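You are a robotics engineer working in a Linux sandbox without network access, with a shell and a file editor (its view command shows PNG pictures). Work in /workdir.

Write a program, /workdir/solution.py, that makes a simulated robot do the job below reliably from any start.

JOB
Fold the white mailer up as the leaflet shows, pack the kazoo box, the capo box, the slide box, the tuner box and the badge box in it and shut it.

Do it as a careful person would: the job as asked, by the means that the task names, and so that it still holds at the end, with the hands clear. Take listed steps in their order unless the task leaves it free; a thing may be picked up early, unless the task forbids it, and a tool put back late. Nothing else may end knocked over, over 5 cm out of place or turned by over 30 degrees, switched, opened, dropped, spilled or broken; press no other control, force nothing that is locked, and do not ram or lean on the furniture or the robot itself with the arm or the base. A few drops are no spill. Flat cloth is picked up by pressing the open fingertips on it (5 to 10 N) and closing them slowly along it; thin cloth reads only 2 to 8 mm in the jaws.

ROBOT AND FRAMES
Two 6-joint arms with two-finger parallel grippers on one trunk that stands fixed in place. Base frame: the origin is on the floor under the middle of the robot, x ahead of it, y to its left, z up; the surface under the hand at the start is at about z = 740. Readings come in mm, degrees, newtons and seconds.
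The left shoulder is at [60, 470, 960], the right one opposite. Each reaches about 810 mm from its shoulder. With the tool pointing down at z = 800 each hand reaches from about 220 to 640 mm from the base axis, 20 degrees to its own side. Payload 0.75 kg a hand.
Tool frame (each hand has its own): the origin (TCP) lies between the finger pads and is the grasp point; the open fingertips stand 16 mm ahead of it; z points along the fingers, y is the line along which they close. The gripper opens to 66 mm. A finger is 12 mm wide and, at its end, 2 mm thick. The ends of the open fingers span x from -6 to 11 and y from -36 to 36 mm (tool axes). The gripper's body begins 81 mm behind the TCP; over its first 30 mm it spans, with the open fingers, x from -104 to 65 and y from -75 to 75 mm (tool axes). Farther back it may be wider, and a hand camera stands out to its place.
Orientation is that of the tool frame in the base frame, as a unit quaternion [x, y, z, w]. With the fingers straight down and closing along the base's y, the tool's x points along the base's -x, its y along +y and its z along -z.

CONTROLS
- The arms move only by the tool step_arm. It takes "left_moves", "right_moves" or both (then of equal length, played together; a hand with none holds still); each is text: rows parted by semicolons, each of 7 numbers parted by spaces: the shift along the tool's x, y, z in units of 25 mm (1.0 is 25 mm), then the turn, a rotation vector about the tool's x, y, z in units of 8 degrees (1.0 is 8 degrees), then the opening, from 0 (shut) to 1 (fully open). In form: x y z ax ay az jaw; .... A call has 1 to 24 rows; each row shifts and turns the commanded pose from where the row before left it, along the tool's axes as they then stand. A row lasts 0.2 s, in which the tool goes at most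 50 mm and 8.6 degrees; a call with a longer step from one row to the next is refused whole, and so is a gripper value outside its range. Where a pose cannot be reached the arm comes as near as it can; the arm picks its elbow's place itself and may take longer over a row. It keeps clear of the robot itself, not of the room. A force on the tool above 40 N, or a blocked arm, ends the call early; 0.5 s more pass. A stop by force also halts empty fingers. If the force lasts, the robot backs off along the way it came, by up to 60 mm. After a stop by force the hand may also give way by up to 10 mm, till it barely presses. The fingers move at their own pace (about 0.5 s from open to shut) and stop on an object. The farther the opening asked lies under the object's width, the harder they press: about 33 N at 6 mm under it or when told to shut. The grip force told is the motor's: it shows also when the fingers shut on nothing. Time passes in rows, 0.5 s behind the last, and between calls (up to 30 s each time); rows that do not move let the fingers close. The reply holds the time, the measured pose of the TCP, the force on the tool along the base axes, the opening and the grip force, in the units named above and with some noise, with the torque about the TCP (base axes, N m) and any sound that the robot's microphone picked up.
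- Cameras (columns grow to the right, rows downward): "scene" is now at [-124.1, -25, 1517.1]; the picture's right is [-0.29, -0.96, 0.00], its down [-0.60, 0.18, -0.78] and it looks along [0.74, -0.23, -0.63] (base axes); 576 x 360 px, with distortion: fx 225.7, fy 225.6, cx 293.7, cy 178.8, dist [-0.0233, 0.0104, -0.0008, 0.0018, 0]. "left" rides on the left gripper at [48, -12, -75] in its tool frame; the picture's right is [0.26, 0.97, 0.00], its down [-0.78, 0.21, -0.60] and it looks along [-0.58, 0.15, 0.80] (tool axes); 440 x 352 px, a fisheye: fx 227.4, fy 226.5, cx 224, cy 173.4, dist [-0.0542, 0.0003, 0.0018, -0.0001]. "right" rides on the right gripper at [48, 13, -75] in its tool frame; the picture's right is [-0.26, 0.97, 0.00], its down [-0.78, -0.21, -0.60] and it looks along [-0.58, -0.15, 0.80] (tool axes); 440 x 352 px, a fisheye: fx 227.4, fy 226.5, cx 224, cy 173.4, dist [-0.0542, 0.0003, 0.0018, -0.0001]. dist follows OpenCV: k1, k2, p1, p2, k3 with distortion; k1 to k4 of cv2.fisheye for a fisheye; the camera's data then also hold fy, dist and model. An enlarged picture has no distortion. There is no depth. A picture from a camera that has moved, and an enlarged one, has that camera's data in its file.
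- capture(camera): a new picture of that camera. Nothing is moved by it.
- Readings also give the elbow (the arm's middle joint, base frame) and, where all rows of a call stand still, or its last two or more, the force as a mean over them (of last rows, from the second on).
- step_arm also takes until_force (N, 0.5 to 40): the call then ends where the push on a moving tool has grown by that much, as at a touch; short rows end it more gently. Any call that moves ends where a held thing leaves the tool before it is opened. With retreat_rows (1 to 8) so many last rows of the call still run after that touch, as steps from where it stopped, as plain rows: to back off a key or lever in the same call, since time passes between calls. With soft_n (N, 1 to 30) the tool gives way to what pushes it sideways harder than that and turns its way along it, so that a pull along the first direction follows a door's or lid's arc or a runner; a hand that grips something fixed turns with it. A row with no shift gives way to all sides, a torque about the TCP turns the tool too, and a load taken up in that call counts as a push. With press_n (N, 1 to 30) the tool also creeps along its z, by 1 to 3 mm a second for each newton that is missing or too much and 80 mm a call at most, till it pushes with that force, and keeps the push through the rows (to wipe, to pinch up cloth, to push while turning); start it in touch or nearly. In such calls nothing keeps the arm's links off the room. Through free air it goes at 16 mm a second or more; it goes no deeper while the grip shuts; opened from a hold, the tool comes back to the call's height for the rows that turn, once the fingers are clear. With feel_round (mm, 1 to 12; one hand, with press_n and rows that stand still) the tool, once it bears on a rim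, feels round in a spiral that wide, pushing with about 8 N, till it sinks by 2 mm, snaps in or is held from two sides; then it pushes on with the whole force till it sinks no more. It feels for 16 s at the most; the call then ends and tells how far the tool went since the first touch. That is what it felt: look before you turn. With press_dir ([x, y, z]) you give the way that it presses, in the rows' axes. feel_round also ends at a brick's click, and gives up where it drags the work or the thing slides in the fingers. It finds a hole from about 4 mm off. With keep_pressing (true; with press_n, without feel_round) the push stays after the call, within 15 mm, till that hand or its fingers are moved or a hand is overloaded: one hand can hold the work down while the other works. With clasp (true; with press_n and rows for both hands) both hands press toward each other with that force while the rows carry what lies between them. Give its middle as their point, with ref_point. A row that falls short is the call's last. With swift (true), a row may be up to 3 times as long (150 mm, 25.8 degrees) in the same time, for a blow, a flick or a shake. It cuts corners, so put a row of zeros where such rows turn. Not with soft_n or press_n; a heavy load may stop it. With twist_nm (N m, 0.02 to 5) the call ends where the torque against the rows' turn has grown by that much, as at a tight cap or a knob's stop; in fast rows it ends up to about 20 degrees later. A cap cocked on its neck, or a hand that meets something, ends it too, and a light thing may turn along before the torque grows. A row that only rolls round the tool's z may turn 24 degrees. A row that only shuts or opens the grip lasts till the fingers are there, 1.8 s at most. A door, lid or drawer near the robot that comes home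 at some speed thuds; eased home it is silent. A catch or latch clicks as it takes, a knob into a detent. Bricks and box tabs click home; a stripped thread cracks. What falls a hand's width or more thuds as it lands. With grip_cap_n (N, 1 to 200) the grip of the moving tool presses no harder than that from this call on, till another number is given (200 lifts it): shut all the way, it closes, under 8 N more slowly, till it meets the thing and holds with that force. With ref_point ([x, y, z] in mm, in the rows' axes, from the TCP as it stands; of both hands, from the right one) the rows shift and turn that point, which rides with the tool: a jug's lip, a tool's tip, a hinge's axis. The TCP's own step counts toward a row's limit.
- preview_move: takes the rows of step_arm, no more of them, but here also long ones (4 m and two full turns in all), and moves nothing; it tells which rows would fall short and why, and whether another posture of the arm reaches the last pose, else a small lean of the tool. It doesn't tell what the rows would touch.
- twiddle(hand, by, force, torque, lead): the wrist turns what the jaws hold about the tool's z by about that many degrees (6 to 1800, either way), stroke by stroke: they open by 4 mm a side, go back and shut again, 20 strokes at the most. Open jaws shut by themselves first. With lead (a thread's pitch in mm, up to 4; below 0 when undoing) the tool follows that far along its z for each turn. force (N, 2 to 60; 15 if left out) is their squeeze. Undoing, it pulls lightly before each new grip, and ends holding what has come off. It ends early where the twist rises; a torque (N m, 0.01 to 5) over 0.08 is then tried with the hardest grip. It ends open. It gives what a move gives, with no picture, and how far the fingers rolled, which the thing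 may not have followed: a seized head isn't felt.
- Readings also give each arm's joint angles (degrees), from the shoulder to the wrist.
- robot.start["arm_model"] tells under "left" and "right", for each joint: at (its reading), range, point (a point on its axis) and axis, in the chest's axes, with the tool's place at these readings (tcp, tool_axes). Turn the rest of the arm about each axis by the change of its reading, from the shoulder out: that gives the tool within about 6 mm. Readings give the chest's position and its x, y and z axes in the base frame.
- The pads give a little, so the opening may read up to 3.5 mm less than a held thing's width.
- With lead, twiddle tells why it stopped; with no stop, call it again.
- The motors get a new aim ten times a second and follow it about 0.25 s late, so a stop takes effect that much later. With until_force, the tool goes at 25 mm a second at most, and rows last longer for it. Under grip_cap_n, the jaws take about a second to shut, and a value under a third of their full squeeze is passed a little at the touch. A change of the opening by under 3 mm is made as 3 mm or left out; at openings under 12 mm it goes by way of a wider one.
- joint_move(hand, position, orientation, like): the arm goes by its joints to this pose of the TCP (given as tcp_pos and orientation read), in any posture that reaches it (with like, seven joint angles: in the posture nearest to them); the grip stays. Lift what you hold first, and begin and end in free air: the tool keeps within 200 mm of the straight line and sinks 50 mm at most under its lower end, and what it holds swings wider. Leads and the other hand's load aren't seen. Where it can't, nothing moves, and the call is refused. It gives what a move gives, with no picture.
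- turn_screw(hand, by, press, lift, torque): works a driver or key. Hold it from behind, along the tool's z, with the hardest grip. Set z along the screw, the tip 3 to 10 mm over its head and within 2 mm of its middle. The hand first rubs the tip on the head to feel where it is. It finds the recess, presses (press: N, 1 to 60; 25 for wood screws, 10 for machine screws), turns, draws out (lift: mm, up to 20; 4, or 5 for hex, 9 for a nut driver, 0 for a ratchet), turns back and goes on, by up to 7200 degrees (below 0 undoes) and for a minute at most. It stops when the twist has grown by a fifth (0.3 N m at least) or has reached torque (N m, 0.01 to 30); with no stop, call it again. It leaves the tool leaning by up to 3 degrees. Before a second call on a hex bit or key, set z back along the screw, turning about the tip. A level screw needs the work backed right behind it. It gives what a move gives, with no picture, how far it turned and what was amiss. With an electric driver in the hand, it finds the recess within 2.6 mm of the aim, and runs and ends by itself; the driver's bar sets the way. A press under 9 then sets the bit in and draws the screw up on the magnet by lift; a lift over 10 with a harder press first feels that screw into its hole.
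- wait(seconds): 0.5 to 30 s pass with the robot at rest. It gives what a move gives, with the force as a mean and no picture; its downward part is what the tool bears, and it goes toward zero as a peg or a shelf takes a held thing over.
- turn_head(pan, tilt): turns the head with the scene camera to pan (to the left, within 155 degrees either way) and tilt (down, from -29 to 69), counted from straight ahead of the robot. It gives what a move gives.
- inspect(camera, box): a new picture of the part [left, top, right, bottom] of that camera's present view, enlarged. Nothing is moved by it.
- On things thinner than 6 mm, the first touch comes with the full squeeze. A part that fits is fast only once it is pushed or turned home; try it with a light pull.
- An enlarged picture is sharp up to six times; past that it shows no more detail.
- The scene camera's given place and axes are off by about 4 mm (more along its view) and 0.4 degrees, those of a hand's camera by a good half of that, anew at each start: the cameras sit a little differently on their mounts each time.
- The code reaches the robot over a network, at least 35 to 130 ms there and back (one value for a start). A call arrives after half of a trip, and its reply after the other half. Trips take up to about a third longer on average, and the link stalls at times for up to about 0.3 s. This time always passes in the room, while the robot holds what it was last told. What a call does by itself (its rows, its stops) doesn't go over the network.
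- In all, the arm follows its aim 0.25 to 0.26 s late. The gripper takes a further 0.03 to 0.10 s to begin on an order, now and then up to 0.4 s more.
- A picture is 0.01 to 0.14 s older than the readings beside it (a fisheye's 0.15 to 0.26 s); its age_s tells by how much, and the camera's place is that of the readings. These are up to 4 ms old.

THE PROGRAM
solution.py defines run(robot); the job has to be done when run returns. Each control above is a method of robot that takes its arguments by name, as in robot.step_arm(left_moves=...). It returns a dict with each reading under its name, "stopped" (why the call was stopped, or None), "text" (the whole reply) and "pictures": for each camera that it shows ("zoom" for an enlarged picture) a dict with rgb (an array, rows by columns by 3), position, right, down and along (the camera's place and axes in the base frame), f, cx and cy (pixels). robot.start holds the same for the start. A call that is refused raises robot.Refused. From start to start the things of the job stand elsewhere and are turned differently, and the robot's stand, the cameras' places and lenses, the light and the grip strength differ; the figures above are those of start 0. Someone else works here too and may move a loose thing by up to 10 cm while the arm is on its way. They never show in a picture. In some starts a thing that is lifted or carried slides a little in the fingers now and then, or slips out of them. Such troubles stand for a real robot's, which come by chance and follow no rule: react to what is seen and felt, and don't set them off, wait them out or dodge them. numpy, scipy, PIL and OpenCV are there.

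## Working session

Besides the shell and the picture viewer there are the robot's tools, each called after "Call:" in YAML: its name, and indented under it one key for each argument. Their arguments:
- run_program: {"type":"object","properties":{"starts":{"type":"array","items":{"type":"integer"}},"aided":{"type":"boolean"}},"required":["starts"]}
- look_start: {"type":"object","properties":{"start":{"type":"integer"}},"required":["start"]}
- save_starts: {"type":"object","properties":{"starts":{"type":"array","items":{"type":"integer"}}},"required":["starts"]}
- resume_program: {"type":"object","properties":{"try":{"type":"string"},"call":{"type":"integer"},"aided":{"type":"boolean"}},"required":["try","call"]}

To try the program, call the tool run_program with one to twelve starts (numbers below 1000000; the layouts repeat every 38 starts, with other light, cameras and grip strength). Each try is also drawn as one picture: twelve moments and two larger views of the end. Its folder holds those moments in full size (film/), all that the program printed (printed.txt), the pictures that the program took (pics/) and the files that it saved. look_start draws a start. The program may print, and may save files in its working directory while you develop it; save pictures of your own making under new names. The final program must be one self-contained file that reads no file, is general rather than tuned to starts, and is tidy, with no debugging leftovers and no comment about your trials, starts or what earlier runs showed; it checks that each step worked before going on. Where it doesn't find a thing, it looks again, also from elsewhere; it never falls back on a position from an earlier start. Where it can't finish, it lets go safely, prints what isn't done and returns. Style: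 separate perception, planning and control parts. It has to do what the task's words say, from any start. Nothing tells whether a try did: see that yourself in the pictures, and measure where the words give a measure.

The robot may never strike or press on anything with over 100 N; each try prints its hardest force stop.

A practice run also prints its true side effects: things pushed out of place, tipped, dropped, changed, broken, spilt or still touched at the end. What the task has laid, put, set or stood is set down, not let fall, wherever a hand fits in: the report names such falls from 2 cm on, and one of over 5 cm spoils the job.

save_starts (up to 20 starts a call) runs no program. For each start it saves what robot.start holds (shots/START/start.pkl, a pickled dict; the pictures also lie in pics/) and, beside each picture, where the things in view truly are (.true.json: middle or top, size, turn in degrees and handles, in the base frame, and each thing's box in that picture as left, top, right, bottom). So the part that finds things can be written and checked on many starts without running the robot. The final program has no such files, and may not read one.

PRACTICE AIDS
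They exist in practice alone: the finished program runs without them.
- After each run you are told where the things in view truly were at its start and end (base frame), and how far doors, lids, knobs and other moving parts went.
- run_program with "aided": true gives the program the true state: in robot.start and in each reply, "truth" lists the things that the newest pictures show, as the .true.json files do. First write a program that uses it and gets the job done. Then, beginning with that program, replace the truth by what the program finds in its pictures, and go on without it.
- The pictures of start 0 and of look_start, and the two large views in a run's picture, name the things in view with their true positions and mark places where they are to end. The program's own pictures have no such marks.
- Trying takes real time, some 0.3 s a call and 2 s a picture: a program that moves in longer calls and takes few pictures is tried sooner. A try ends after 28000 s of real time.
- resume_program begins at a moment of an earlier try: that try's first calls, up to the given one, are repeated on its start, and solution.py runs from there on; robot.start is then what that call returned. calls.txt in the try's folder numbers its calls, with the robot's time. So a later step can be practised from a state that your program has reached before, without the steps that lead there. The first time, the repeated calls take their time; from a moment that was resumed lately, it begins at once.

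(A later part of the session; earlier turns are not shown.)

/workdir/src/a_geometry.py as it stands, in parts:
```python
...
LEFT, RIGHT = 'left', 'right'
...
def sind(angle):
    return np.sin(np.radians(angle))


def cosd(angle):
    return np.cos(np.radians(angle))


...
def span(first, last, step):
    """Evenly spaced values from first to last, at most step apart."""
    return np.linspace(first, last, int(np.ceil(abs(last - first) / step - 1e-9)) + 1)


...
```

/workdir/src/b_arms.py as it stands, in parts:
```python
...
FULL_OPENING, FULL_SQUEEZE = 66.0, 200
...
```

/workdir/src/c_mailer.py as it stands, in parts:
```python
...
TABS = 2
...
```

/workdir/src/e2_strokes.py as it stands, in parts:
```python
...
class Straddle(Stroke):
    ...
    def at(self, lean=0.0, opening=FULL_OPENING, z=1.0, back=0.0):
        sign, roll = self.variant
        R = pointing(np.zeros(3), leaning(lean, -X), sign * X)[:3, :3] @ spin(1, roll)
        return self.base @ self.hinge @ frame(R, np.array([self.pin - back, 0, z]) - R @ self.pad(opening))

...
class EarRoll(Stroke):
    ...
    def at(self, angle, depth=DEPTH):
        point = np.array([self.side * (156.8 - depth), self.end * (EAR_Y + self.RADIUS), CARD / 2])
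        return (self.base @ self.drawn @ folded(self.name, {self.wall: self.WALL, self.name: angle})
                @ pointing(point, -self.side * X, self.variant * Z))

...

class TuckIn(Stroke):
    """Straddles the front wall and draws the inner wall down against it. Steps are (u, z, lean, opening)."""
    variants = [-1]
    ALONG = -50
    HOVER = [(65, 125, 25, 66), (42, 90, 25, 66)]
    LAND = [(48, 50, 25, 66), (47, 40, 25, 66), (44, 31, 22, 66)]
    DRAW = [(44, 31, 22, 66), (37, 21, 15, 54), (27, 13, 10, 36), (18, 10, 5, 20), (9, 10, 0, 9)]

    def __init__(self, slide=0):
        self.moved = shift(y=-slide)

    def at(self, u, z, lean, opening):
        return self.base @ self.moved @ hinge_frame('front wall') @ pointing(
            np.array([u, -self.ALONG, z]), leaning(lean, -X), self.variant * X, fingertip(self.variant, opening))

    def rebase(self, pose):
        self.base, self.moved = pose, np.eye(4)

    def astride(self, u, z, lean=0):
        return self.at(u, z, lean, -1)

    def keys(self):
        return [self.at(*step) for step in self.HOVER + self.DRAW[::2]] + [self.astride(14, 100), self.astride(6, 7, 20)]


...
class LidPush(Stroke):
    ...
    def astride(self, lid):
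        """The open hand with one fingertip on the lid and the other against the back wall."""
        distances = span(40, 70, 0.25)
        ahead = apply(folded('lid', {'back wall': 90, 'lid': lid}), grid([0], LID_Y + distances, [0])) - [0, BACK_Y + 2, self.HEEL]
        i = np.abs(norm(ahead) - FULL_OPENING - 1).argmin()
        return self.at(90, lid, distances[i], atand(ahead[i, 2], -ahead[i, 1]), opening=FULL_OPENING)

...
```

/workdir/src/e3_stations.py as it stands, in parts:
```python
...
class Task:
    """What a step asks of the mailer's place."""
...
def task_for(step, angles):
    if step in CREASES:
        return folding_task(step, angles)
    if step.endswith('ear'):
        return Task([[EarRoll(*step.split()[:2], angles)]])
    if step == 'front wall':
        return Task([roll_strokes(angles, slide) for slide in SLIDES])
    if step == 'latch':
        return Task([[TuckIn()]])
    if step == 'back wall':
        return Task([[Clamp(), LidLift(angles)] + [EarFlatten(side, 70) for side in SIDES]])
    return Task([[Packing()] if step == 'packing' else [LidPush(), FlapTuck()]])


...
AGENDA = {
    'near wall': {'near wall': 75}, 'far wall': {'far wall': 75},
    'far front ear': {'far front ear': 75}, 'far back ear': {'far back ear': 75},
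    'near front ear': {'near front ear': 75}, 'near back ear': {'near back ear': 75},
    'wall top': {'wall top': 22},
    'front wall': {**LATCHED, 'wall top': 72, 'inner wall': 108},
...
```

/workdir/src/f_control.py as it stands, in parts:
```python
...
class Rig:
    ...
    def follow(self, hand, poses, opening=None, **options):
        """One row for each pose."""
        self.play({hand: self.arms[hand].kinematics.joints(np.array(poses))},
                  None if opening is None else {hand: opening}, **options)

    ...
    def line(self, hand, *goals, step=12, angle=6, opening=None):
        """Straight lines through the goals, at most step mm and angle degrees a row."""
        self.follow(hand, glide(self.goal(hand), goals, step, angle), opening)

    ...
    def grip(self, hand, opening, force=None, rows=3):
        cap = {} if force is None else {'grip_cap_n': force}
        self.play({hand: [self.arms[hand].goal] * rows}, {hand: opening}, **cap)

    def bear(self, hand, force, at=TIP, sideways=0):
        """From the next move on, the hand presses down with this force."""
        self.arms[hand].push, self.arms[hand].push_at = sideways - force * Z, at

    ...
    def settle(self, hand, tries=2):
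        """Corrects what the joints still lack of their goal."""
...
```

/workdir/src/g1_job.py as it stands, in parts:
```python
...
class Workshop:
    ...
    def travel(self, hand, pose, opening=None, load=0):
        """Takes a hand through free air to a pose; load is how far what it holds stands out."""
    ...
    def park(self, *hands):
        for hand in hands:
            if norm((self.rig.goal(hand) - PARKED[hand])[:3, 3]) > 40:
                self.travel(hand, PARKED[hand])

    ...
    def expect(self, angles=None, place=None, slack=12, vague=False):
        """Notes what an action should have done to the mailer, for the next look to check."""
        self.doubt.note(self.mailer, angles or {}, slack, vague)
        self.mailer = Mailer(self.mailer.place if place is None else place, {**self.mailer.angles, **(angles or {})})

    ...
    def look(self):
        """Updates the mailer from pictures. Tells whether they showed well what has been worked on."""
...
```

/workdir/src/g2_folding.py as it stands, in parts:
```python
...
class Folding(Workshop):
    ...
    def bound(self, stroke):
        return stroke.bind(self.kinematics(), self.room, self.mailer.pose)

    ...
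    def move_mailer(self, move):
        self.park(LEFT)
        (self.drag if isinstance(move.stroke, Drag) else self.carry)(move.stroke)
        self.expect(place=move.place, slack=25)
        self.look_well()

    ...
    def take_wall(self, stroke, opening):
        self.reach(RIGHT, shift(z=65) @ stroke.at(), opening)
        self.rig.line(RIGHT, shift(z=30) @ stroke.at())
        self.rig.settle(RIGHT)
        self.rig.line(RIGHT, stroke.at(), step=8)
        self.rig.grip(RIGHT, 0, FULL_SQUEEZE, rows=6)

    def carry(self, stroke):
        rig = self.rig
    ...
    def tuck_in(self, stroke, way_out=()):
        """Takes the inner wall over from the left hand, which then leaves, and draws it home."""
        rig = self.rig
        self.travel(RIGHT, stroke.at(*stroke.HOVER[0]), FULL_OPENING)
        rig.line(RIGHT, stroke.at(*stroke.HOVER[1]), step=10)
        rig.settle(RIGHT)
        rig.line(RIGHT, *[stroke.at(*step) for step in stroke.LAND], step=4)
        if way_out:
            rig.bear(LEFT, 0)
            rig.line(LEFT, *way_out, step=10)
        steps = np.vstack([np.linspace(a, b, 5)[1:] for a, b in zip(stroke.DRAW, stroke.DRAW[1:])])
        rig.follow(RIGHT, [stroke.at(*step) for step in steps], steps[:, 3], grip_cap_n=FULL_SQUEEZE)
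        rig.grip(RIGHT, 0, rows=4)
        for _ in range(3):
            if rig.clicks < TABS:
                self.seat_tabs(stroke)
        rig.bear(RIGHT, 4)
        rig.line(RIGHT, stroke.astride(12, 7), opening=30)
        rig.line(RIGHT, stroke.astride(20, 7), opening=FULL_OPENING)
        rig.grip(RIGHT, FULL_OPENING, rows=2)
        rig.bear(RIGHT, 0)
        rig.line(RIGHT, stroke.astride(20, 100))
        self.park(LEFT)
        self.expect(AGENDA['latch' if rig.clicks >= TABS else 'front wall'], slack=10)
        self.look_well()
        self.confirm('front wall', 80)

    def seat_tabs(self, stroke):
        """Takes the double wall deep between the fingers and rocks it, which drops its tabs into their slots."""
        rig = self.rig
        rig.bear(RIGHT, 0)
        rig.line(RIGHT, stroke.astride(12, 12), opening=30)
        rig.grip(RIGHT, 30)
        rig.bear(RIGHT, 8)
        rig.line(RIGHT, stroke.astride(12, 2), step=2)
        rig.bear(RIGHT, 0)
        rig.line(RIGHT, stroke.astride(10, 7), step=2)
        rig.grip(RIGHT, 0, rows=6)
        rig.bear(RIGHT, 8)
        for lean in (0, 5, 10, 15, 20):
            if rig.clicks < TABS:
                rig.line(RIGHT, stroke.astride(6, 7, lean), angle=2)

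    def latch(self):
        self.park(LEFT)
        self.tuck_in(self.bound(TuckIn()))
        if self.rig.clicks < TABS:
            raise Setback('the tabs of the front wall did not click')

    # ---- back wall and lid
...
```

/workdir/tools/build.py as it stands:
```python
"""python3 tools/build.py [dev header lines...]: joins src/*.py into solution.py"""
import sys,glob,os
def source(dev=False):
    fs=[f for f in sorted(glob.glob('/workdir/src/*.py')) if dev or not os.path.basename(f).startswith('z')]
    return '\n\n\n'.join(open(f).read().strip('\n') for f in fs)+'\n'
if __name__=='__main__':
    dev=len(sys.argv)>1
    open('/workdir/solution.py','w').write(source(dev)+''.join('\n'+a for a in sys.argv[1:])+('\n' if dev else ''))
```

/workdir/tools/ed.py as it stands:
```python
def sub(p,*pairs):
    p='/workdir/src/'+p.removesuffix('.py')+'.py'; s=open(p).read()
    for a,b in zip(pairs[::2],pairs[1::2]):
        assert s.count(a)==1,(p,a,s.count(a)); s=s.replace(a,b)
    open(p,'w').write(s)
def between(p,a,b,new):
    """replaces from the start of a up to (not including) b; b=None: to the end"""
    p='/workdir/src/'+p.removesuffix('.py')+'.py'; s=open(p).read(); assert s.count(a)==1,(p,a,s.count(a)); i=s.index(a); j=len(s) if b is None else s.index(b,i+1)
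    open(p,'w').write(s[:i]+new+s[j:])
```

```bash
cd /workdir/tools; export OMP_NUM_THREADS=1; cat > /tmp/e.py <<'E'
from ed import *
sub('e2_strokes', '''class TuckIn(Stroke):''', '''class TopPress(FrontRoll):
    """The shut left fingertips press on top of the double wall, which drives its tabs into their slots."""
    PATH = [(-25, 110, 0), (11, 74, 0), (11, 60, 0)]

    def __init__(self):
        super().__init__(0, 0)

    def keys(self):
        return [self.at(*step) for step in self.PATH]


class TuckIn(Stroke):''')
sub('e3_stations', "Task([[TuckIn()]])", "Task([[TuckIn(), TopPress()]])")
between('g2_folding', "        rig.grip(RIGHT, 0, rows=4)\n        for _ in range(3):", "        self.park(LEFT)\n        self.expect(AGENDA['latch'", '''        rig.grip(RIGHT, 0, rows=4)
        for _ in range(3):
            if rig.clicks < TABS:
                self.seat_tabs(stroke)
        rig.line(RIGHT, stroke.astride(12, 14), opening=30)
        rig.line(RIGHT, stroke.astride(20, 14), opening=FULL_OPENING)
        rig.grip(RIGHT, FULL_OPENING, rows=2)
        rig.line(RIGHT, stroke.astride(20, 100))
''')
between('g2_folding', "    def seat_tabs(self, stroke):", "    def latch(self):", '''    def seat_tabs(self, stroke):
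        """Holds the double wall lightly shut with the right hand, and presses on its top with the left."""
        rig = self.rig
        rig.line(RIGHT, stroke.astride(12, 14), opening=30)
        rig.line(RIGHT, stroke.astride(10, 10), step=2)
        rig.settle(RIGHT)
        rig.grip(RIGHT, 0, 10, rows=8)
        self.expect(AGENDA['front wall'], slack=15)
        self.look()
        above, *down = self.bound(TopPress()).keys()
        self.travel(LEFT, above, 0)
        rig.line(LEFT, down[0], step=8)
        rig.settle(LEFT)
        rig.line(LEFT, down[1], step=3)
        for force in (8, 14, 20, 26):
            if rig.clicks < TABS:
                rig.bear(LEFT, force)
                rig.grip(LEFT, 0, rows=2)
        rig.bear(LEFT, 0)
        rig.line(LEFT, down[0], above, step=8)

''')
E
PYTHONPATH=$PYTHONPATH:. python3 /tmp/e.py; cd ..; python3 tools/build.py "resumed('082_start11',459,'082_start21',412)" "only(1)" "watch('seat_tabs','front wall',FRONT,hands=(RIGHT,LEFT))"
```

```text
(no output)
```

Call:
resume_program:
  try: "082_start21"
  call: 412
  aided: true

```text
start 21: the program ran to its end; ended at 828 s after 68 calls; force stops 1, the hardest at 40 N; side effects: none; picture: runs/085_start21/film.png
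truly, at the start (base frame, mm): white mailer middle [374.0, -350.0, 741.0], turned 154.0 degrees; kazoo box middle [401.0, 201.0, 760.0], turned 9.0 degrees; white mailer inside top [373.0, -352.0, 743.0], turned 154.0 degrees; capo box middle [408.0, 129.0, 759.0], turned 2.0 degrees; slide box middle [415.0, 56.0, 761.0], turned 11.0 degrees; tuner box middle [379.0, -25.0, 760.0], turned 3.0 degrees; badge box middle [467.0, -16.0, 758.0], turned 10.0 degrees; order board middle [412.0, 84.0, 744.0], turned 6.0 degrees; white mailer right front ear middle [305.0, -186.0, 741.0], turned to -0.0 degrees (shut 90.0, open 0.0); white mailer front wall middle [425.0, -244.0, 741.0], turned to -0.0 degrees (shut 90.0, open 0.0); white mailer wall top middle [438.0, -217.0, 741.0], turned to -0.0 degrees (shut 90.0, open 0.0); white mailer inner wall middle [451.0, -190.0, 741.0], turned to -0.0 degrees (shut 90.0, open 0.0); white mailer right side middle [254.0, -292.0, 741.0], turned to 0.0 degrees (shut 90.0, open 0.0); orange cloth middle [607.0, 144.0, 757.0], its own corners [[582.0, 241.0, 741.0], [616.0, 168.0, 741.0], [694.0, 56.0, 741.0], [521.0, 135.0, 741.0]], 29% lying open; white mailer left front ear middle [545.0, -302.0, 741.0], turned to -0.0 degrees (shut 90.0, open 0.0); mailer leaflet middle [670.0, -249.0, 873.0], turned -88.0 degrees
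truly, at the end (base frame, mm): white mailer middle [397.0, -213.0, 742.0], turned -176.0 degrees; kazoo box middle [401.0, 201.0, 760.0], turned 9.0 degrees; white mailer inside top [398.0, -214.0, 743.0], turned -176.0 degrees; capo box middle [408.0, 129.0, 759.0], turned 2.0 degrees; slide box middle [415.0, 56.0, 761.0], turned 11.0 degrees; tuner box middle [379.0, -25.0, 760.0], turned 3.0 degrees; badge box middle [467.0, -16.0, 758.0], turned 10.0 degrees; white mailer wall top middle [391.0, -124.0, 795.0], turned to 76.4 degrees (shut 90.0, open 0.0); white mailer front wall middle [390.0, -121.0, 768.0], turned to 89.6 degrees (shut 90.0, open 0.0); white mailer inner wall middle [391.0, -128.0, 770.0], turned to 102.6 degrees (shut 90.0, open 0.0); white mailer right front ear middle [313.0, -130.0, 769.0], turned to 89.6 degrees (shut 90.0, open 0.0); white mailer left front ear middle [468.0, -118.0, 769.0], turned to 89.6 degrees (shut 90.0, open 0.0); white mailer right side middle [291.0, -221.0, 768.0], turned to 88.6 degrees (shut 90.0, open 0.0); white mailer left side middle [504.0, -204.0, 768.0], turned to 88.6 degrees (shut 90.0, open 0.0); order board middle [412.0, 84.0, 744.0], turned 6.0 degrees; white mailer right back ear middle [326.0, -316.0, 769.0], turned to 72.0 degrees (shut 90.0, open 0.0)
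truly, parts that move: white mailer right front ear turns from 90 (shut) to 0 (open) degrees: -0 at the start, -0 to 90.3 on the way, 89.6 at the end; white mailer front wall turns from 90 (shut) to 0 (open) degrees: -0 at the start, -0 to 90.5 on the way, 89.6 at the end; white mailer wall top turns from 90 (shut) to 0 (open) degrees: -0 at the start, -0 to 77.4 on the way, 76.4 at the end; white mailer inner wall turns from 90 (shut) to 0 (open) degrees: -0 at the start, -0 to 109.9 on the way, 102.6 at the end; white mailer right side turns from 90 (shut) to 0 (open) degrees: 0 at the start, 0 to 91.8 on the way, 88.6 at the end; white mailer left front ear turns from 90 (shut) to 0 (open) degrees: -0 at the start, -0 to 114.7 on the way, 89.6 at the end; white mailer right back ear turns from 90 (shut) to 0 (open) degrees: 72.1 at the start, 72 to 72.1 on the way, 72 at the end; white mailer back wall turns from 90 (shut) to 0 (open) degrees: -0 at the start, -0.2 to 0.1 on the way, -0 at the end
STOP call 470 left hand out of reach, approached as far as the arm can: row 3 (row 3: the arm would meet the other arm; shor
Setback: out of reach.
Stopping: too many attempts. Not done: front wall, latch, far wing, near wing, flap, back wall, packing, lid.
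STOP call 474 left hand out of reach, approached as far as the arm can: row 2 (row 2: the arm would meet the other arm; shor
STOP call 478 stopped in row 6 (right hand): the force on the tool passed its limit at 40 N (the readings are from after the
```

Call:
resume_program:
  try: "082_start11"
  call: 459
  aided: true

```text
start 11: the program ran to its end; ended at 880 s after 55 calls; force stops 0; side effects: none; picture: runs/086_start11/film.png
truly, at the start (base frame, mm): white mailer middle [455.0, -205.0, 741.0], turned 173.0 degrees; kazoo box middle [346.0, 184.0, 760.0], turned 80.0 degrees; white mailer inside top [455.0, -206.0, 743.0], turned 173.0 degrees; capo box middle [417.0, 167.0, 759.0], turned 72.0 degrees; slide box middle [488.0, 149.0, 761.0], turned 82.0 degrees; tuner box middle [553.0, 89.0, 760.0], turned 74.0 degrees; badge box middle [573.0, 174.0, 758.0], turned 81.0 degrees; white mailer right side middle [323.0, -188.0, 741.0], turned to 0.0 degrees (shut 90.0, open 0.0); white mailer right front ear middle [338.0, -71.0, 741.0], turned to -0.0 degrees (shut 90.0, open 0.0); order board middle [461.0, 156.0, 744.0], turned 77.0 degrees; white mailer front wall middle [470.0, -87.0, 741.0], turned to -0.0 degrees (shut 90.0, open 0.0); white mailer right back ear middle [309.0, -304.0, 741.0], turned to 0.0 degrees (shut 90.0, open 0.0); white mailer wall top middle [474.0, -58.0, 741.0], turned to -0.0 degrees (shut 90.0, open 0.0); white mailer inner wall middle [478.0, -28.0, 741.0], turned to -0.0 degrees (shut 90.0, open 0.0); white mailer back wall middle [441.0, -322.0, 741.0], turned to -0.0 degrees (shut 90.0, open 0.0); white mailer left side middle [588.0, -221.0, 741.0], turned to 0.0 degrees (shut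 90.0, open 0.0)
truly, at the end (base frame, mm): white mailer middle [405.0, -213.0, 742.0], turned -173.0 degrees; kazoo box middle [346.0, 184.0, 760.0], turned 80.0 degrees; white mailer inside top [405.0, -215.0, 743.0], turned -173.0 degrees; capo box middle [417.0, 167.0, 759.0], turned 72.0 degrees; slide box middle [488.0, 149.0, 761.0], turned 82.0 degrees; tuner box middle [553.0, 89.0, 760.0], turned 74.0 degrees; badge box middle [573.0, 174.0, 758.0], turned 81.0 degrees; white mailer right lid wing middle [311.0, -460.0, 742.0], turned to 0.2 degrees (shut 90.0, open 0.0); white mailer lid flap middle [445.0, -550.0, 742.0], turned to 0.0 degrees (shut 90.0, open 0.0); white mailer lid middle [432.0, -443.0, 741.0], turned to 0.0 degrees (shut 90.0, open 0.0); white mailer right back ear middle [333.0, -318.0, 773.0], turned to 74.1 degrees (shut 90.0, open 0.0); white mailer back wall middle [419.0, -330.0, 742.0], turned to -0.0 degrees (shut 90.0, open 0.0); white mailer left lid wing middle [555.0, -432.0, 742.0], turned to 0.2 degrees (shut 90.0, open 0.0); white mailer left back ear middle [502.0, -301.0, 773.0], turned to 68.6 degrees (shut 90.0, open 0.0); white mailer right side middle [294.0, -226.0, 768.0], turned to 78.6 degrees (shut 90.0, open 0.0)
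truly, parts that move: white mailer right side turns from 90 (shut) to 0 (open) degrees: 0 at the start, 0 to 91.8 on the way, 78.6 at the end; white mailer right front ear turns from 90 (shut) to 0 (open) degrees: -0 at the start, -0 to 131.7 on the way, 78.4 at the end; white mailer front wall turns from 90 (shut) to 0 (open) degrees: -0 at the start, -0 to 91.8 on the way, 51.4 at the end; white mailer right back ear turns from 90 (shut) to 0 (open) degrees: 0 at the start, 0 to 74.3 on the way, 74.1 at the end; white mailer wall top turns from 90 (shut) to 0 (open) degrees: -0 at the start, -0 to 59 on the way, 29.8 at the end; white mailer inner wall turns from 90 (shut) to 0 (open) degrees: -0 at the start, -0 to 124.6 on the way, 72.9 at the end; white mailer back wall turns from 90 (shut) to 0 (open) degrees: -0 at the start, -0.4 to 0.1 on the way, -0 at the end; white mailer left side turns from 90 (shut) to 0 (open) degrees: 0 at the start, 0 to 87.8 on the way, 77.7 at the end
STOP call 507 left hand out of reach, approached as far as the arm can: row 2 (row 2: the arm would meet the other arm; shor
Setback: out of reach.
Stopping: too many attempts. Not done: front wall, latch, far wing, near wing, flap, back wall, packing, lid.
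```

```bash
cd /workdir/runs; cat 085*/notes.txt 086*/notes.txt | sed 's/  */ /g; s/\[ /[/g' | cut -c1-210
```

```text
resumed 082_start21 412
roll_front_wall @412 t=716
 look 427 (395,-213,185.6) FW=60 wt=50 iw=8 nw=75 nfe=79 nbe=72 fw=76 ffe=79 fbe=74 
 look 434 (395,-212,186.0) FW=90 wt=69 iw=31 nw=92 nfe=90 fw=90 ffe=114 unclear ERR [1.1 0.5 -0.2] {'ffe': -24}
tuck_in @435 t=765
 445 90 70 109 tilt 0 r in [28.1 49.6 13. ] out [-3.1 12.9] lean -0 d 30.2 g 0 F [-10. 13. -5.] l in [-61.6 -82.3 118.6] out [-61.7 118.6] lean -33 d 0.0 g 23 F [9. 3. -2.]
 447 90 70 109 tilt 0 r in [26.9 51.3 10.4] out [-4.3 10.5] lean 0 d 30.2 g 0 F [7. -9. 3.] l in [-61.7 -82.2 118.9] out [-61.8 118.9] lean -33 d 0.0 g 23 F [8. 3. -2.]
 449 90 70 109 tilt 0 r in [25.6 49.6 10.3] out [-5.6 10.3] lean -0 d 30.2 g 0 F [8. -11. 2.] l in [-61.6 -82.1 118.9] out [-61.7 118.9] lean -33 d 0.0 g 23 F [7. 2. -4.]
 451 90 70 109 tilt 0 r in [24.6 48. 8.6] out [-6.6 8.6] lean 0 d 30.2 g 0 F [-7. 11. -4.] l in [-61.7 -82.1 119.2] out [-61.8 119.2] lean -33 d 0.0 g 23 F [7. 3. -2.]
 453 90 70 110 tilt 0 r in [7.1 47.4 9.3] out [-2.5 9.4] lean 0 d 8.6 g 14 F [-8. 11. -1.] l in [-67.8 -81.3 120.2] out [-67.9 120.2] lean -33 d 0.0 g 23 F [5. 3. -2.]
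 look 454 (398,-217,185.5) iw=110 nw=88 ffe=90 unclear ERR [1.2 0. -0.2] {'wt': 8}
 457 90 70 110 tilt 0 r in [7.3 47.2 10.4] out [-2.3 10.5] lean 0 d 8.6 g 14 F [-6. 7. 0.] l in [-24.7 -70.3 111. ] out [-24.7 111. ] lean -33 d 0.0 g 23 F [-11. -6. 2.]
 459 90 70 110 tilt 0 r in [7.3 46.9 11.1] out [-2.3 11.2] lean 0 d 8.6 g 13 F [0. -1. -4.] l in [11.3 -70. 75. ] out [11.3 75. ] lean -33 d 0.0 g 23 F [-13. -5. 2.]
 461 90 70 110 tilt 1 r in [7.1 47.2 11.8] out [-2.5 11.8] lean 0 d 8.6 g 13 F [1. 1. -5.] l in [12.5 -71.2 62.3] out [12.5 62.4] lean -33 d 0.0 g 23 F [-1. -1. 4.]
 463 90 71 110 tilt 1 r in [8. 47.7 12.1] out [-1.6 12.2] lean 0 d 8.6 g 13 F [-2. 0. -4.] l in [15.5 -73. 59.6] out [15.5 59.6] lean -33 d 0.0 g 22 F [1. 0. 4.]
 465 90 72 109 tilt 1 r in [7.7 47.4 12.3] out [-2. 12.4] lean 0 d 8.7 g 14 F [-1. 1. -6.] l in [14.5 -73.5 57.1] out [14.5 57.1] lean -33 d 0.0 g 22 F [-5. -3. 13.]
 467 90 72 108 tilt 1 r in [7.6 47.4 12.4] out [-2.1 12.5] lean 0 d 8.7 g 14 F [-1. -0. -6.] l in [14.5 -73.5 57.2] out [14.5 57.1] lean -33 d 0.0 g 23 F [-1. -1. 20.]
 469 90 76 104 tilt 2 r in [7.5 47.4 12.5] out [-2.2 12.6] lean 0 d 8.7 g 14 F [-2. -0. -6.] l in [14.3 -73.8 56.8] out [14.2 56.8] lean -33 d 0.0 g 23 F [11. 3. 26.]
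STOP call 470 left hand out of reach, approached as far as the arm can: row 3 (row 3: the arm would meet the other arm; shor
 471 90 77 103 tilt 1 r in [7.4 46.7 12.8] out [-2.3 12.9] lean 1 d 8.7 g 14 F [-1. 1. -3.] l in [14.9 -74.4 60.6] out [14.9 60.6] lean -32 d 0.0 g 23 F [1. -1. -4.]
SETBACK out of reach
let_go @472 t=813
STOP call 474 left hand out of reach, approached as far as the arm can: row 2 (row 2: the arm would meet the other arm; shor
STOP call 478 stopped in row 6 (right hand): the force on the tool passed its limit at 40 N (the readings are from after the
end 480 cpu 15
resumed 082_start11 459
roll_front_wall @459 t=777
 look 474 (403,-203,187.6) FW=64 wt=17 iw=34 nw=74 nfe=81 nbe=74 fw=78 ffe=74 fbe=69 
 look 481 (402,-200,187.6) FW=90 wt=20 iw=80 nw=85 nfe=90 fw=81 unclear ERR [0.8 -1.3 -0.2] {'wt': -5}
tuck_in @483 t=826
 493 90 30 121 tilt 0 r in [29.3 50.9 16.9] out [-2. 17.2] lean 1 d 30.3 g 2 F [-10. 11. -0.] l in [-58.7 -83.5 121. ] out [-58.8 121. ] lean -33 d 0.0 g 25 F [8. 3. -3.]
 495 90 31 122 tilt 0 r in [29.7 52.1 13.6] out [-1.3 13.8] lean 0 d 30.0 g 2 F [7. -10. 5.] l in [-57.8 -83.6 121. ] out [-57.8 121. ] lean -33 d 0.0 g 25 F [8. 3. -3.]
 497 90 31 122 tilt 0 r in [29.8 52.2 12.7] out [-1.3 12.9] lean 0 d 30.1 g 2 F [-2. 4. 6.] l in [-57.8 -83.5 121.1] out [-57.8 121.1] lean -33 d 0.0 g 25 F [7. 1. -3.]
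 499 90 31 123 tilt 0 r in [30. 50.7 10.8] out [-1.3 10.8] lean 0 d 30.3 g 2 F [-1. 3. 6.] l in [-58.9 -82.3 121.3] out [-58.9 121.3] lean -33 d 0.0 g 25 F [7. 2. -2.]
 501 90 38 124 tilt 0 r in [23.2 50.9 8.8] out [-1. 8.7] lean -0 d 23.2 g 8 F [-3. 2. 7.] l in [-62.6 -78.8 121.8] out [-62.6 121.8] lean -33 d 0.0 g 25 F [6. 2. -3.]
 look 502 (400,-205,187.6) wt=52 iw=122 nw=88 fw=88 unclear ERR [1. 4.4 -0.3] {'wt': 14}
 506 90 57 121 tilt 0 r in [10.4 49.9 7.2] out [-0.4 7.1] lean -0 d 9.8 g 8 F [2. -5. 3.] l in [-29.1 -66.5 109.7] out [-29.1 109.7] lean -33 d 0.0 g 25 F [-12. -3. -0.]
STOP call 507 left hand out of reach, approached as far as the arm can: row 2 (row 2: the arm would meet the other arm; shor
 508 90 59 121 tilt 0 r in [9.3 50. 6.9] out [-0.1 6.8] lean -0 d 8.4 g 16 F [-3. 3. 5.] l in [-26.3 -67.2 106.4] out [-26.3 106.3] lean -33 d 0.0 g 25 F [-12. -5. 1.]
SETBACK out of reach
let_go @509 t=864
end 514 cpu 15
```

```bash
cd /workdir/tools; export OMP_NUM_THREADS=1; cat > /tmp/e.py <<'E'
from ed import *
sub('e2_strokes', "    PATH = [(-25, 110, 0), (11, 74, 0), (11, 60, 0)]\n", "    ALONG, PATH = 88, [(-40, 115, 0), (8, 74, 0), (9, 60, 0)]\n",
'''    def keys(self):
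        return [self.at(*step) for step in self.HOVER + self.DRAW[::2]] + [self.astride(14, 100), self.astride(6, 7, 20)]
''', '''    def wedged(self, lean):
        """The inner fingertip at the foot of the inner wall, and the outer finger against the top of the front wall."""
        return self.at(9, 11, lean, 9 * cosd(lean) + 44 * sind(lean))

    def keys(self):
        return [self.at(*step) for step in self.HOVER + self.DRAW[::2]] + [self.astride(14, 100), self.wedged(20)]
''')
sub('g2_folding', '''        rig.grip(RIGHT, 0, 10, rows=8)
''', '''        rig.grip(RIGHT, 0, FULL_SQUEEZE, rows=6)
        rig.follow(RIGHT, [stroke.wedged(lean) for lean in (0, 0, 0, *span(0, 20, 2))], grip_cap_n=8)
''', '''        rig.line(RIGHT, stroke.astride(12, 14), opening=30)
        rig.line(RIGHT, stroke.astride(10, 10), step=2)
''', '''        rig.line(RIGHT, stroke.astride(12, 14), opening=30)
        rig.line(RIGHT, stroke.astride(10, 11), step=2)
''')
E
PYTHONPATH=$PYTHONPATH:. python3 /tmp/e.py; cd ..; python3 tools/build.py "resumed('082_start11',459,'082_start21',412)" "only(1)" "watch('seat_tabs','front wall',FRONT,hands=(RIGHT,LEFT))"
```

```text
(no output)
```

Call:
resume_program:
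  try: "082_start11"
  call: 459
  aided: true

```text
start 11: the program ran to its end; ended at 956 s after 142 calls; force stops 0; side effects: none; picture: runs/087_start11/film.png
truly, at the start (base frame, mm): white mailer middle [455.0, -205.0, 741.0], turned 173.0 degrees; kazoo box middle [346.0, 184.0, 760.0], turned 80.0 degrees; white mailer inside top [455.0, -206.0, 743.0], turned 173.0 degrees; capo box middle [417.0, 167.0, 759.0], turned 72.0 degrees; slide box middle [488.0, 149.0, 761.0], turned 82.0 degrees; tuner box middle [553.0, 89.0, 760.0], turned 74.0 degrees; badge box middle [573.0, 174.0, 758.0], turned 81.0 degrees; white mailer right side middle [323.0, -188.0, 741.0], turned to 0.0 degrees (shut 90.0, open 0.0); white mailer right front ear middle [338.0, -71.0, 741.0], turned to -0.0 degrees (shut 90.0, open 0.0); order board middle [461.0, 156.0, 744.0], turned 77.0 degrees; white mailer front wall middle [470.0, -87.0, 741.0], turned to -0.0 degrees (shut 90.0, open 0.0); white mailer right back ear middle [309.0, -304.0, 741.0], turned to 0.0 degrees (shut 90.0, open 0.0); white mailer wall top middle [474.0, -58.0, 741.0], turned to -0.0 degrees (shut 90.0, open 0.0); white mailer inner wall middle [478.0, -28.0, 741.0], turned to -0.0 degrees (shut 90.0, open 0.0); white mailer back wall middle [441.0, -322.0, 741.0], turned to -0.0 degrees (shut 90.0, open 0.0); white mailer left side middle [588.0, -221.0, 741.0], turned to 0.0 degrees (shut 90.0, open 0.0)
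truly, at the end (base frame, mm): white mailer middle [429.0, -233.0, 741.0], turned -172.0 degrees; kazoo box middle [346.0, 184.0, 760.0], turned 80.0 degrees; white mailer inside top [430.0, -235.0, 743.0], turned -172.0 degrees; capo box middle [417.0, 167.0, 759.0], turned 72.0 degrees; slide box middle [488.0, 149.0, 761.0], turned 82.0 degrees; tuner box middle [553.0, 89.0, 760.0], turned 74.0 degrees; badge box middle [573.0, 174.0, 758.0], turned 81.0 degrees; white mailer right lid wing middle [339.0, -482.0, 742.0], turned to 0.2 degrees (shut 90.0, open 0.0); white mailer right back ear middle [350.0, -341.0, 778.0], turned to 73.8 degrees (shut 90.0, open 0.0); white mailer lid flap middle [475.0, -570.0, 742.0], turned to 0.0 degrees (shut 90.0, open 0.0); white mailer lid middle [461.0, -462.0, 741.0], turned to 0.0 degrees (shut 90.0, open 0.0); white mailer back wall middle [445.0, -350.0, 741.0], turned to -0.0 degrees (shut 90.0, open 0.0); white mailer right side middle [312.0, -249.0, 765.0], turned to 62.6 degrees (shut 90.0, open 0.0); white mailer left back ear middle [537.0, -318.0, 778.0], turned to 68.4 degrees (shut 90.0, open 0.0); white mailer left lid wing middle [583.0, -449.0, 742.0], turned to 0.2 degrees (shut 90.0, open 0.0)
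truly, parts that move: white mailer right side turns from 90 (shut) to 0 (open) degrees: 0 at the start, 0 to 91.7 on the way, 62.6 at the end; white mailer right front ear turns from 90 (shut) to 0 (open) degrees: -0 at the start, -0 to 138.9 on the way, 79.1 at the end; white mailer front wall turns from 90 (shut) to 0 (open) degrees: -0 at the start, -0 to 100.7 on the way, 52.3 at the end; white mailer right back ear turns from 90 (shut) to 0 (open) degrees: 0 at the start, 0 to 74.3 on the way, 73.8 at the end; white mailer wall top turns from 90 (shut) to 0 (open) degrees: -0 at the start, -0 to 21.3 on the way, 9.9 at the end; white mailer inner wall turns from 90 (shut) to 0 (open) degrees: -0 at the start, -0.7 to 103.1 on the way, 30 at the end; white mailer back wall turns from 90 (shut) to 0 (open) degrees: -0 at the start, -0.7 to 0.1 on the way, -0 at the end; white mailer left side turns from 90 (shut) to 0 (open) degrees: 0 at the start, 0 to 82.6 on the way, 61.6 at the end
Setback: the front wall stands at 58 degrees only.
Stopping: too many attempts. Not done: front wall, latch, far wing, near wing, flap, back wall, packing, lid.
```

```bash
cd /workdir/runs; cat 087*/notes.txt | sed 's/  */ /g; s/\[ /[/g; s/out \[[^]]*\]//g' | cut -c1-210
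```

```text
resumed 082_start11 459
roll_front_wall @459 t=777
 look 474 (403,-204,187.2) FW=63 wt=17 iw=34 nw=74 nfe=81 nbe=74 fw=78 ffe=74 fbe=69 ERR [-2. -0.7 0.1] {'wt': -11}
 look 481 (403,-202,187.3) FW=90 wt=21 iw=78 nw=86 nfe=90 fw=81 unclear ERR [0.4 -0.2 -0.4] {'wt': -5}
tuck_in @483 t=826
 493 40 9 56 tilt 0 r in [-12.4 44.9 14.6]  lean 0 d 30.3 g 0 F [-9. 10. -0.] l in [-97.9 -92.9 120.6]  lean -33 d 0.0 g 25 F [7. 4. -3.]
 495 48 10 55 tilt 0 r in [-6.8 44.3 13.3]  lean 0 d 29.9 g 0 F [6. -7. 3.] l in [-94. -94.4 120.7]  lean -33 d 0.0 g 25 F [8. 3. -3.]
 497 47 10 55 tilt 0 r in [-6.6 43.5 11.4]  lean 0 d 30.2 g 1 F [-6. 10. -2.] l in [-94. -94.3 120.9]  lean -33 d 0.0 g 25 F [7. 2. -2.]
 499 47 10 55 tilt 0 r in [-6.8 41.5 11.2]  lean -0 d 30.1 g 0 F [-8. 12. -2.] l in [-94.9 -92.3 121.1]  lean -33 d 0.0 g 25 F [7. 2. -2.]
 501 77 6 25 tilt 0 r in [-2.5 42.8 21.1]  lean 0 d 7.1 g 25 F [1. 1. 2.] l in [-78.9 -92.8 121.6]  lean -33 d 0.0 g 25 F [6. 3. -3.]
 503 96 8 24 tilt 0 r in [4.6 42.5 21.3]  lean 20 d 7.4 g 10 F [-5. 10. -0.] l in [-63. -93.9 122.3]  lean -34 d 0.0 g 25 F [6. 2. -2.]
 look 504 (414,-199,187.5) FW=96 wt=8 iw=24 nw=74 nfe=121 fw=69 ffe=73 unclear ERR [1.3 -0.7 -0.2] {'wt': -5}
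 508 96 8 24 tilt 0 r in [4.6 43. 21.3]  lean 20 d 7.4 g 10 F [-2. 5. -1.] l in [-37.8 -84.9 115.8]  lean -33 d 0.0 g 25 F [-11. -5. 0.]
 510 96 8 24 tilt 0 r in [4.5 42.5 21.4]  lean 20 d 7.4 g 10 F [-1. 5. -2.] l in [10.5 -84.9 75. ]  lean -33 d 0.0 g 25 F [-14. -5. 0.]
 512 96 8 24 tilt 0 r in [4.5 42.5 21.5]  lean 20 d 7.4 g 10 F [-2. 4. -1.] l in [11.5 -85.9 74.5]  lean -33 d 0.0 g 25 F [15. 5. -4.]
 514 96 8 24 tilt 0 r in [4.5 42.4 21.5]  lean 20 d 7.4 g 10 F [-2. 4. -0.] l in [10.2 -86.4 74.8]  lean -33 d 0.0 g 25 F [16. 5. -2.]
 516 97 7 24 tilt 0 r in [5.6 43.1 21.4]  lean 20 d 7.2 g 10 F [-1. 6. -1.] l in [9.9 -85.6 67.8]  lean -33 d 0.0 g 25 F [-10. -3. 8.]
 518 97 7 23 tilt 0 r in [6. 43.4 21.4]  lean 20 d 6.9 g 8 F [-2. 6. -3.] l in [10.3 -85.2 67.4]  lean -34 d 0.0 g 25 F [0. 1. 12.]
 520 98 7 20 tilt 0 r in [6. 43.4 21.4]  lean 20 d 6.3 g 7 F [-0. 4. -2.] l in [8.4 -85. 64. ]  lean -33 d 0.0 g 25 F [-8. -1. 16.]
 522 100 7 18 tilt 0 r in [7.1 43.4 21.5]  lean 20 d 5.3 g 8 F [-2. 6. -2.] l in [7.2 -85. 56.9]  lean -33 d 0.0 g 25 F [-4. -1. 20.]
 524 100 6 18 tilt 0 r in [7.4 43.3 21.5]  lean 20 d 5.2 g 6 F [-1. 6. -3.] l in [7.5 -85. 56.8]  lean -33 d 0.0 g 25 F [6. 3. 28.]
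 526 100 6 19 tilt 0 r in [6.6 42.9 21.7]  lean 20 d 5.3 g 8 F [-0. 4. -1.] l in [-39.3 -83.1 116.1]  lean -33 d 0.0 g 26 F [13. 4. -2.]
 528 57 7 36 tilt 0 r in [1.4 40.8 15. ]  lean 0 d 30.4 g 0 F [7. -10. 3.] l in [-67.1 -83. 116.1]  lean -33 d 0.0 g 25 F [11. 5. -2.]
 530 52 7 40 tilt 0 r in [-1.6 40.5 12.6]  lean 0 d 30.4 g 0 F [7. -11. 3.] l in [-67.3 -83.8 116.3]  lean -33 d 0.0 g 25 F [11. 5. -2.]
 532 48 8 44 tilt 0 r in [-4.7 39.8 10. ]  lean -0 d 30.5 g 1 F [-3. 3. 5.] l in [-69.7 -85.2 116.6]  lean -33 d 0.0 g 25 F [10. 4. -2.]
 534 50 9 42 tilt 0 r in [-4.3 40.6 11. ]  lean -0 d 29.7 g 0 F [6. -10. 4.] l in [-69.7 -84.1 116.7]  lean -33 d 0.0 g 25 F [9. 4. -2.]
 536 84 1 2 tilt 0 r in [-0.4 41. 24.1]  lean 0 d 2.9 g 32 F [7. -3. 18.] l in [-56. -92.5 116.9]  lean -33 d 0.0 g 25 F [9. 3. -2.]
 538 98 7 5 tilt 0 r in [5.3 41.5 22.9]  lean 20 d 6.3 g 10 F [-3. 11. 3.] l in [-40.2 -89.9 117.9]  lean -33 d 0.0 g 25 F [6. 2. -2.]
 look 539 (418,-199,187.2) FW=98 iw=7 nw=69 nfe=117 fw=64 ffe=86 unclear ERR [0.9 -0.6 -0.2] {'wt': -5}
 543 98 7 7 tilt 0 r in [5.5 41.8 23. ]  lean 20 d 6.2 g 10 F [-2. 7. 2.] l in [-37.6 -84.5 116.2]  lean -33 d 0.0 g 25 F [-11. -5. 0.]
 545 98 7 7 tilt 0 r in [5.6 41.7 23.2]  lean 20 d 6.2 g 10 F [-2. 5. 1.] l in [10.1 -85. 74.6]  lean -33 d 0.0 g 24 F [-15. -5. 1.]
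 547 98 7 7 tilt 0 r in [5.6 41.5 23.2]  lean 20 d 6.2 g 10 F [-2. 5. 1.] l in [10.6 -85.4 75.3]  lean -33 d 0.0 g 25 F [15. 6. -2.]
 549 98 7 7 tilt 0 r in [5.5 41.3 23.1]  lean 20 d 6.2 g 9 F [-2. 5. 1.] l in [9.8 -86.3 74.7]  lean -33 d 0.0 g 25 F [15. 5. -3.]
 551 99 7 20 tilt 0 r in [6. 42.6 23. ]  lean 20 d 5.9 g 9 F [-0. 5. 0.] l in [8.3 -84.2 63.7]  lean -33 d 0.0 g 24 F [-15. -4. 7.]
 553 100 7 17 tilt 0 r in [7.1 41.5 22.9]  lean 20 d 5.2 g 6 F [0. 3. 0.] l in [9.2 -84.8 61.7]  lean -33 d 0.0 g 26 F [2. 3. 10.]
 555 101 7 16 tilt 0 r in [7. 41.3 22.9]  lean 20 d 5.0 g 5 F [-2. 3. 0.] l in [0.1 -88. 36.8]  lean -30 d 0.0 g 25 F [-3. -1. 1.]
 557 100 7 17 tilt 0 r in [6.8 41.1 22.9]  lean 20 d 5.0 g 6 F [-2. 3. -0.] l in [-7.8 -90.4 19.3]  lean -29 d 0.0 g 25 F [4. 2. 3.]
 559 100 7 17 tilt 0 r in [6.8 41. 22.9]  lean 20 d 5.1 g 6 F [-1. 3. 0.] l in [-15.1 -91.9 2.3]  lean -27 d 0.0 g 25 F [-4. -2. 5.]
 561 100 7 17 tilt 0 r in [6.9 40.9 22.9]  lean 20 d 5.2 g 6 F [-0. 2. 1.] l in [-39.2 -83.1 115.9]  lean -33 d 0.0 g 25 F [13. 5. -3.]
 563 53 8 27 tilt 0 r in [-1.5 36. 13.7]  lean 0 d 30.3 g 0 F [7. -10. 3.] l in [-67.5 -85.6 115.9]  lean -33 d 0.0 g 25 F [12. 6. -2.]
 565 50 8 30 tilt 0 r in [-4.4 36.6 11.9]  lean -0 d 30.2 g 0 F [6. -9. 4.] l in [-68.8 -85.3 115.9]  lean -33 d 0.0 g 26 F [11. 5. -2.]
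 567 83 3 -1 tilt 0 r in [-0.9 38.3 24. ]  lean -0 d 3.0 g 32 F [9. -7. 17.] l in [-55.5 -91.7 116.3]  lean -33 d 0.0 g 25 F [10. 4. -4.]
 569 98 7 3 tilt 0 r in [5.3 38.1 22.9]  lean 20 d 5.9 g 10 F [-3. 12. 4.] l in [-40.1 -88.9 117. ]  lean -33 d 0.0 g 25 F [9. 3. -2.]
 look 570 (421,-199,187.7) iw=3 nw=64 nfe=112 fw=63 ffe=118 unclear 
 574 98 7 3 tilt 0 r in [5.3 38.5 23.2]  lean 20 d 5.9 g 10 F [-4. 7. 0.] l in [-36. -84.8 116.7]  lean -33 d 0.0 g 25 F [-11. -5. 0.]
 576 98 7 3 tilt 0 r in [5.2 38. 23. ]  lean 20 d 5.9 g 9 F [-1. 6. 1.] l in [10.2 -85.8 75.3]  lean -33 d 0.0 g 25 F [-16. -5. 0.]
 578 98 7 3 tilt 0 r in [5.2 37.9 23. ]  lean 20 d 5.8 g 10 F [-1. 6. 1.] l in [10.4 -84.4 75.5]  lean -33 d 0.0 g 25 F [13. 6. -3.]
 580 98 7 3 tilt 0 r in [5.2 37.9 23. ]  lean 20 d 5.8 g 10 F [-0. 6. 2.] l in [10.5 -87.2 74.4]  lean -33 d 0.0 g 25 F [14. 7. -3.]
 582 100 7 5 tilt 0 r in [6.5 38.6 22.8]  lean 20 d 5.2 g 8 F [1. 2. 1.] l in [6.1 -85.8 57.4]  lean -33 d 0.0 g 25 F [-5. -0. 3.]
 584 101 8 16 tilt 0 r in [6.5 38.5 22.7]  lean 20 d 5.0 g 8 F [-1. 6. -1.] l in [7.3 -86.6 56.9]  lean -33 d 0.0 g 25 F [1. 1. 10.]
 586 101 8 16 tilt 0 r in [6.5 38.5 22.7]  lean 20 d 5.0 g 7 F [-1. 6. -1.] l in [7.2 -86.6 56.7]  lean -33 d 0.0 g 25 F [9. 4. 13.]
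 588 101 8 16 tilt 0 r in [7.4 38.2 23. ]  lean 20 d 5.0 g 7 F [-1. 5. 1.] l in [-7.2 -92.2 19.9]  lean -29 d 0.0 g 25 F [2. 2. 2.]
 590 101 8 16 tilt 0 r in [7.3 38. 22.9]  lean 20 d 5.0 g 8 F [-2. 4. 0.] l in [-15.1 -94.8 2.7]  lean -27 d 0.0 g 25 F [3. 1. 2.]
 592 101 8 16 tilt 0 r in [6.9 37.8 23.1]  lean 20 d 5.0 g 7 F [-1. 3. 0.] l in [-39.2 -84.8 115.8]  lean -33 d 0.0 g 24 F [13. 4. -3.]
 look 599 (425,-229,188.2) FW=52 wt=10 iw=30 nw=63 nfe=79 ffe=76 ERR [-0.2 6.2 -0.1] {'FW': 6, 'wt': -8, 'nbe': -72, 'fw': -7}
SETBACK the front wall stands at 58 degrees only
let_go @600 t=946
end 601 cpu 28
```

```bash
cd /workdir; wc -l src/*.py; ls tools; ls runs | tail -8
```

```text
   147 src/a_geometry.py
   146 src/b_arms.py
   165 src/c_mailer.py
   318 src/d1_pictures.py
   290 src/d2_tracking.py
   115 src/d3_boxes.py
   125 src/e1_room.py
   411 src/e2_strokes.py
   198 src/e3_stations.py
    95 src/e4_packing.py
   188 src/f_control.py
   181 src/g1_job.py
   335 src/g2_folding.py
   136 src/g3_packing.py
    81 src/g4_run.py
   161 src/z_dev.py
    67 src/zz_exp.py
  3159 total
S.py
build.py
cal1.py
cal2.py
cal3.py
ck.py
col.py
data.py
dd.sh
dry.py
dry2.py
ed.py
fake.py
fr2.py
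fr3.py
fr4.py
fr5.py
geo.py
lib0.py
mksv.py
mont.py
o1.txt
o2.txt
plot.py
rect.py
res.npy
sh.py
stiff.py
summ.py
sv.pkl
t1.py
t10.py
t11.py
t12.py
t13.py
t14.py
t15.py
t16.py
t17.py
t18.py
t19.py
t2.py
t20.py
t21.py
t22.py
t23.py
t24.py
t25.py
t3.py
t4.py
t5.py
t6.py
t7.py
t8.py
t9.py
tb.py
top.py
tr.pkl
tr.py
tv.py
082_start11
082_start21
082_start6
083_start21
084_start11
085_start21
086_start11
087_start11
```

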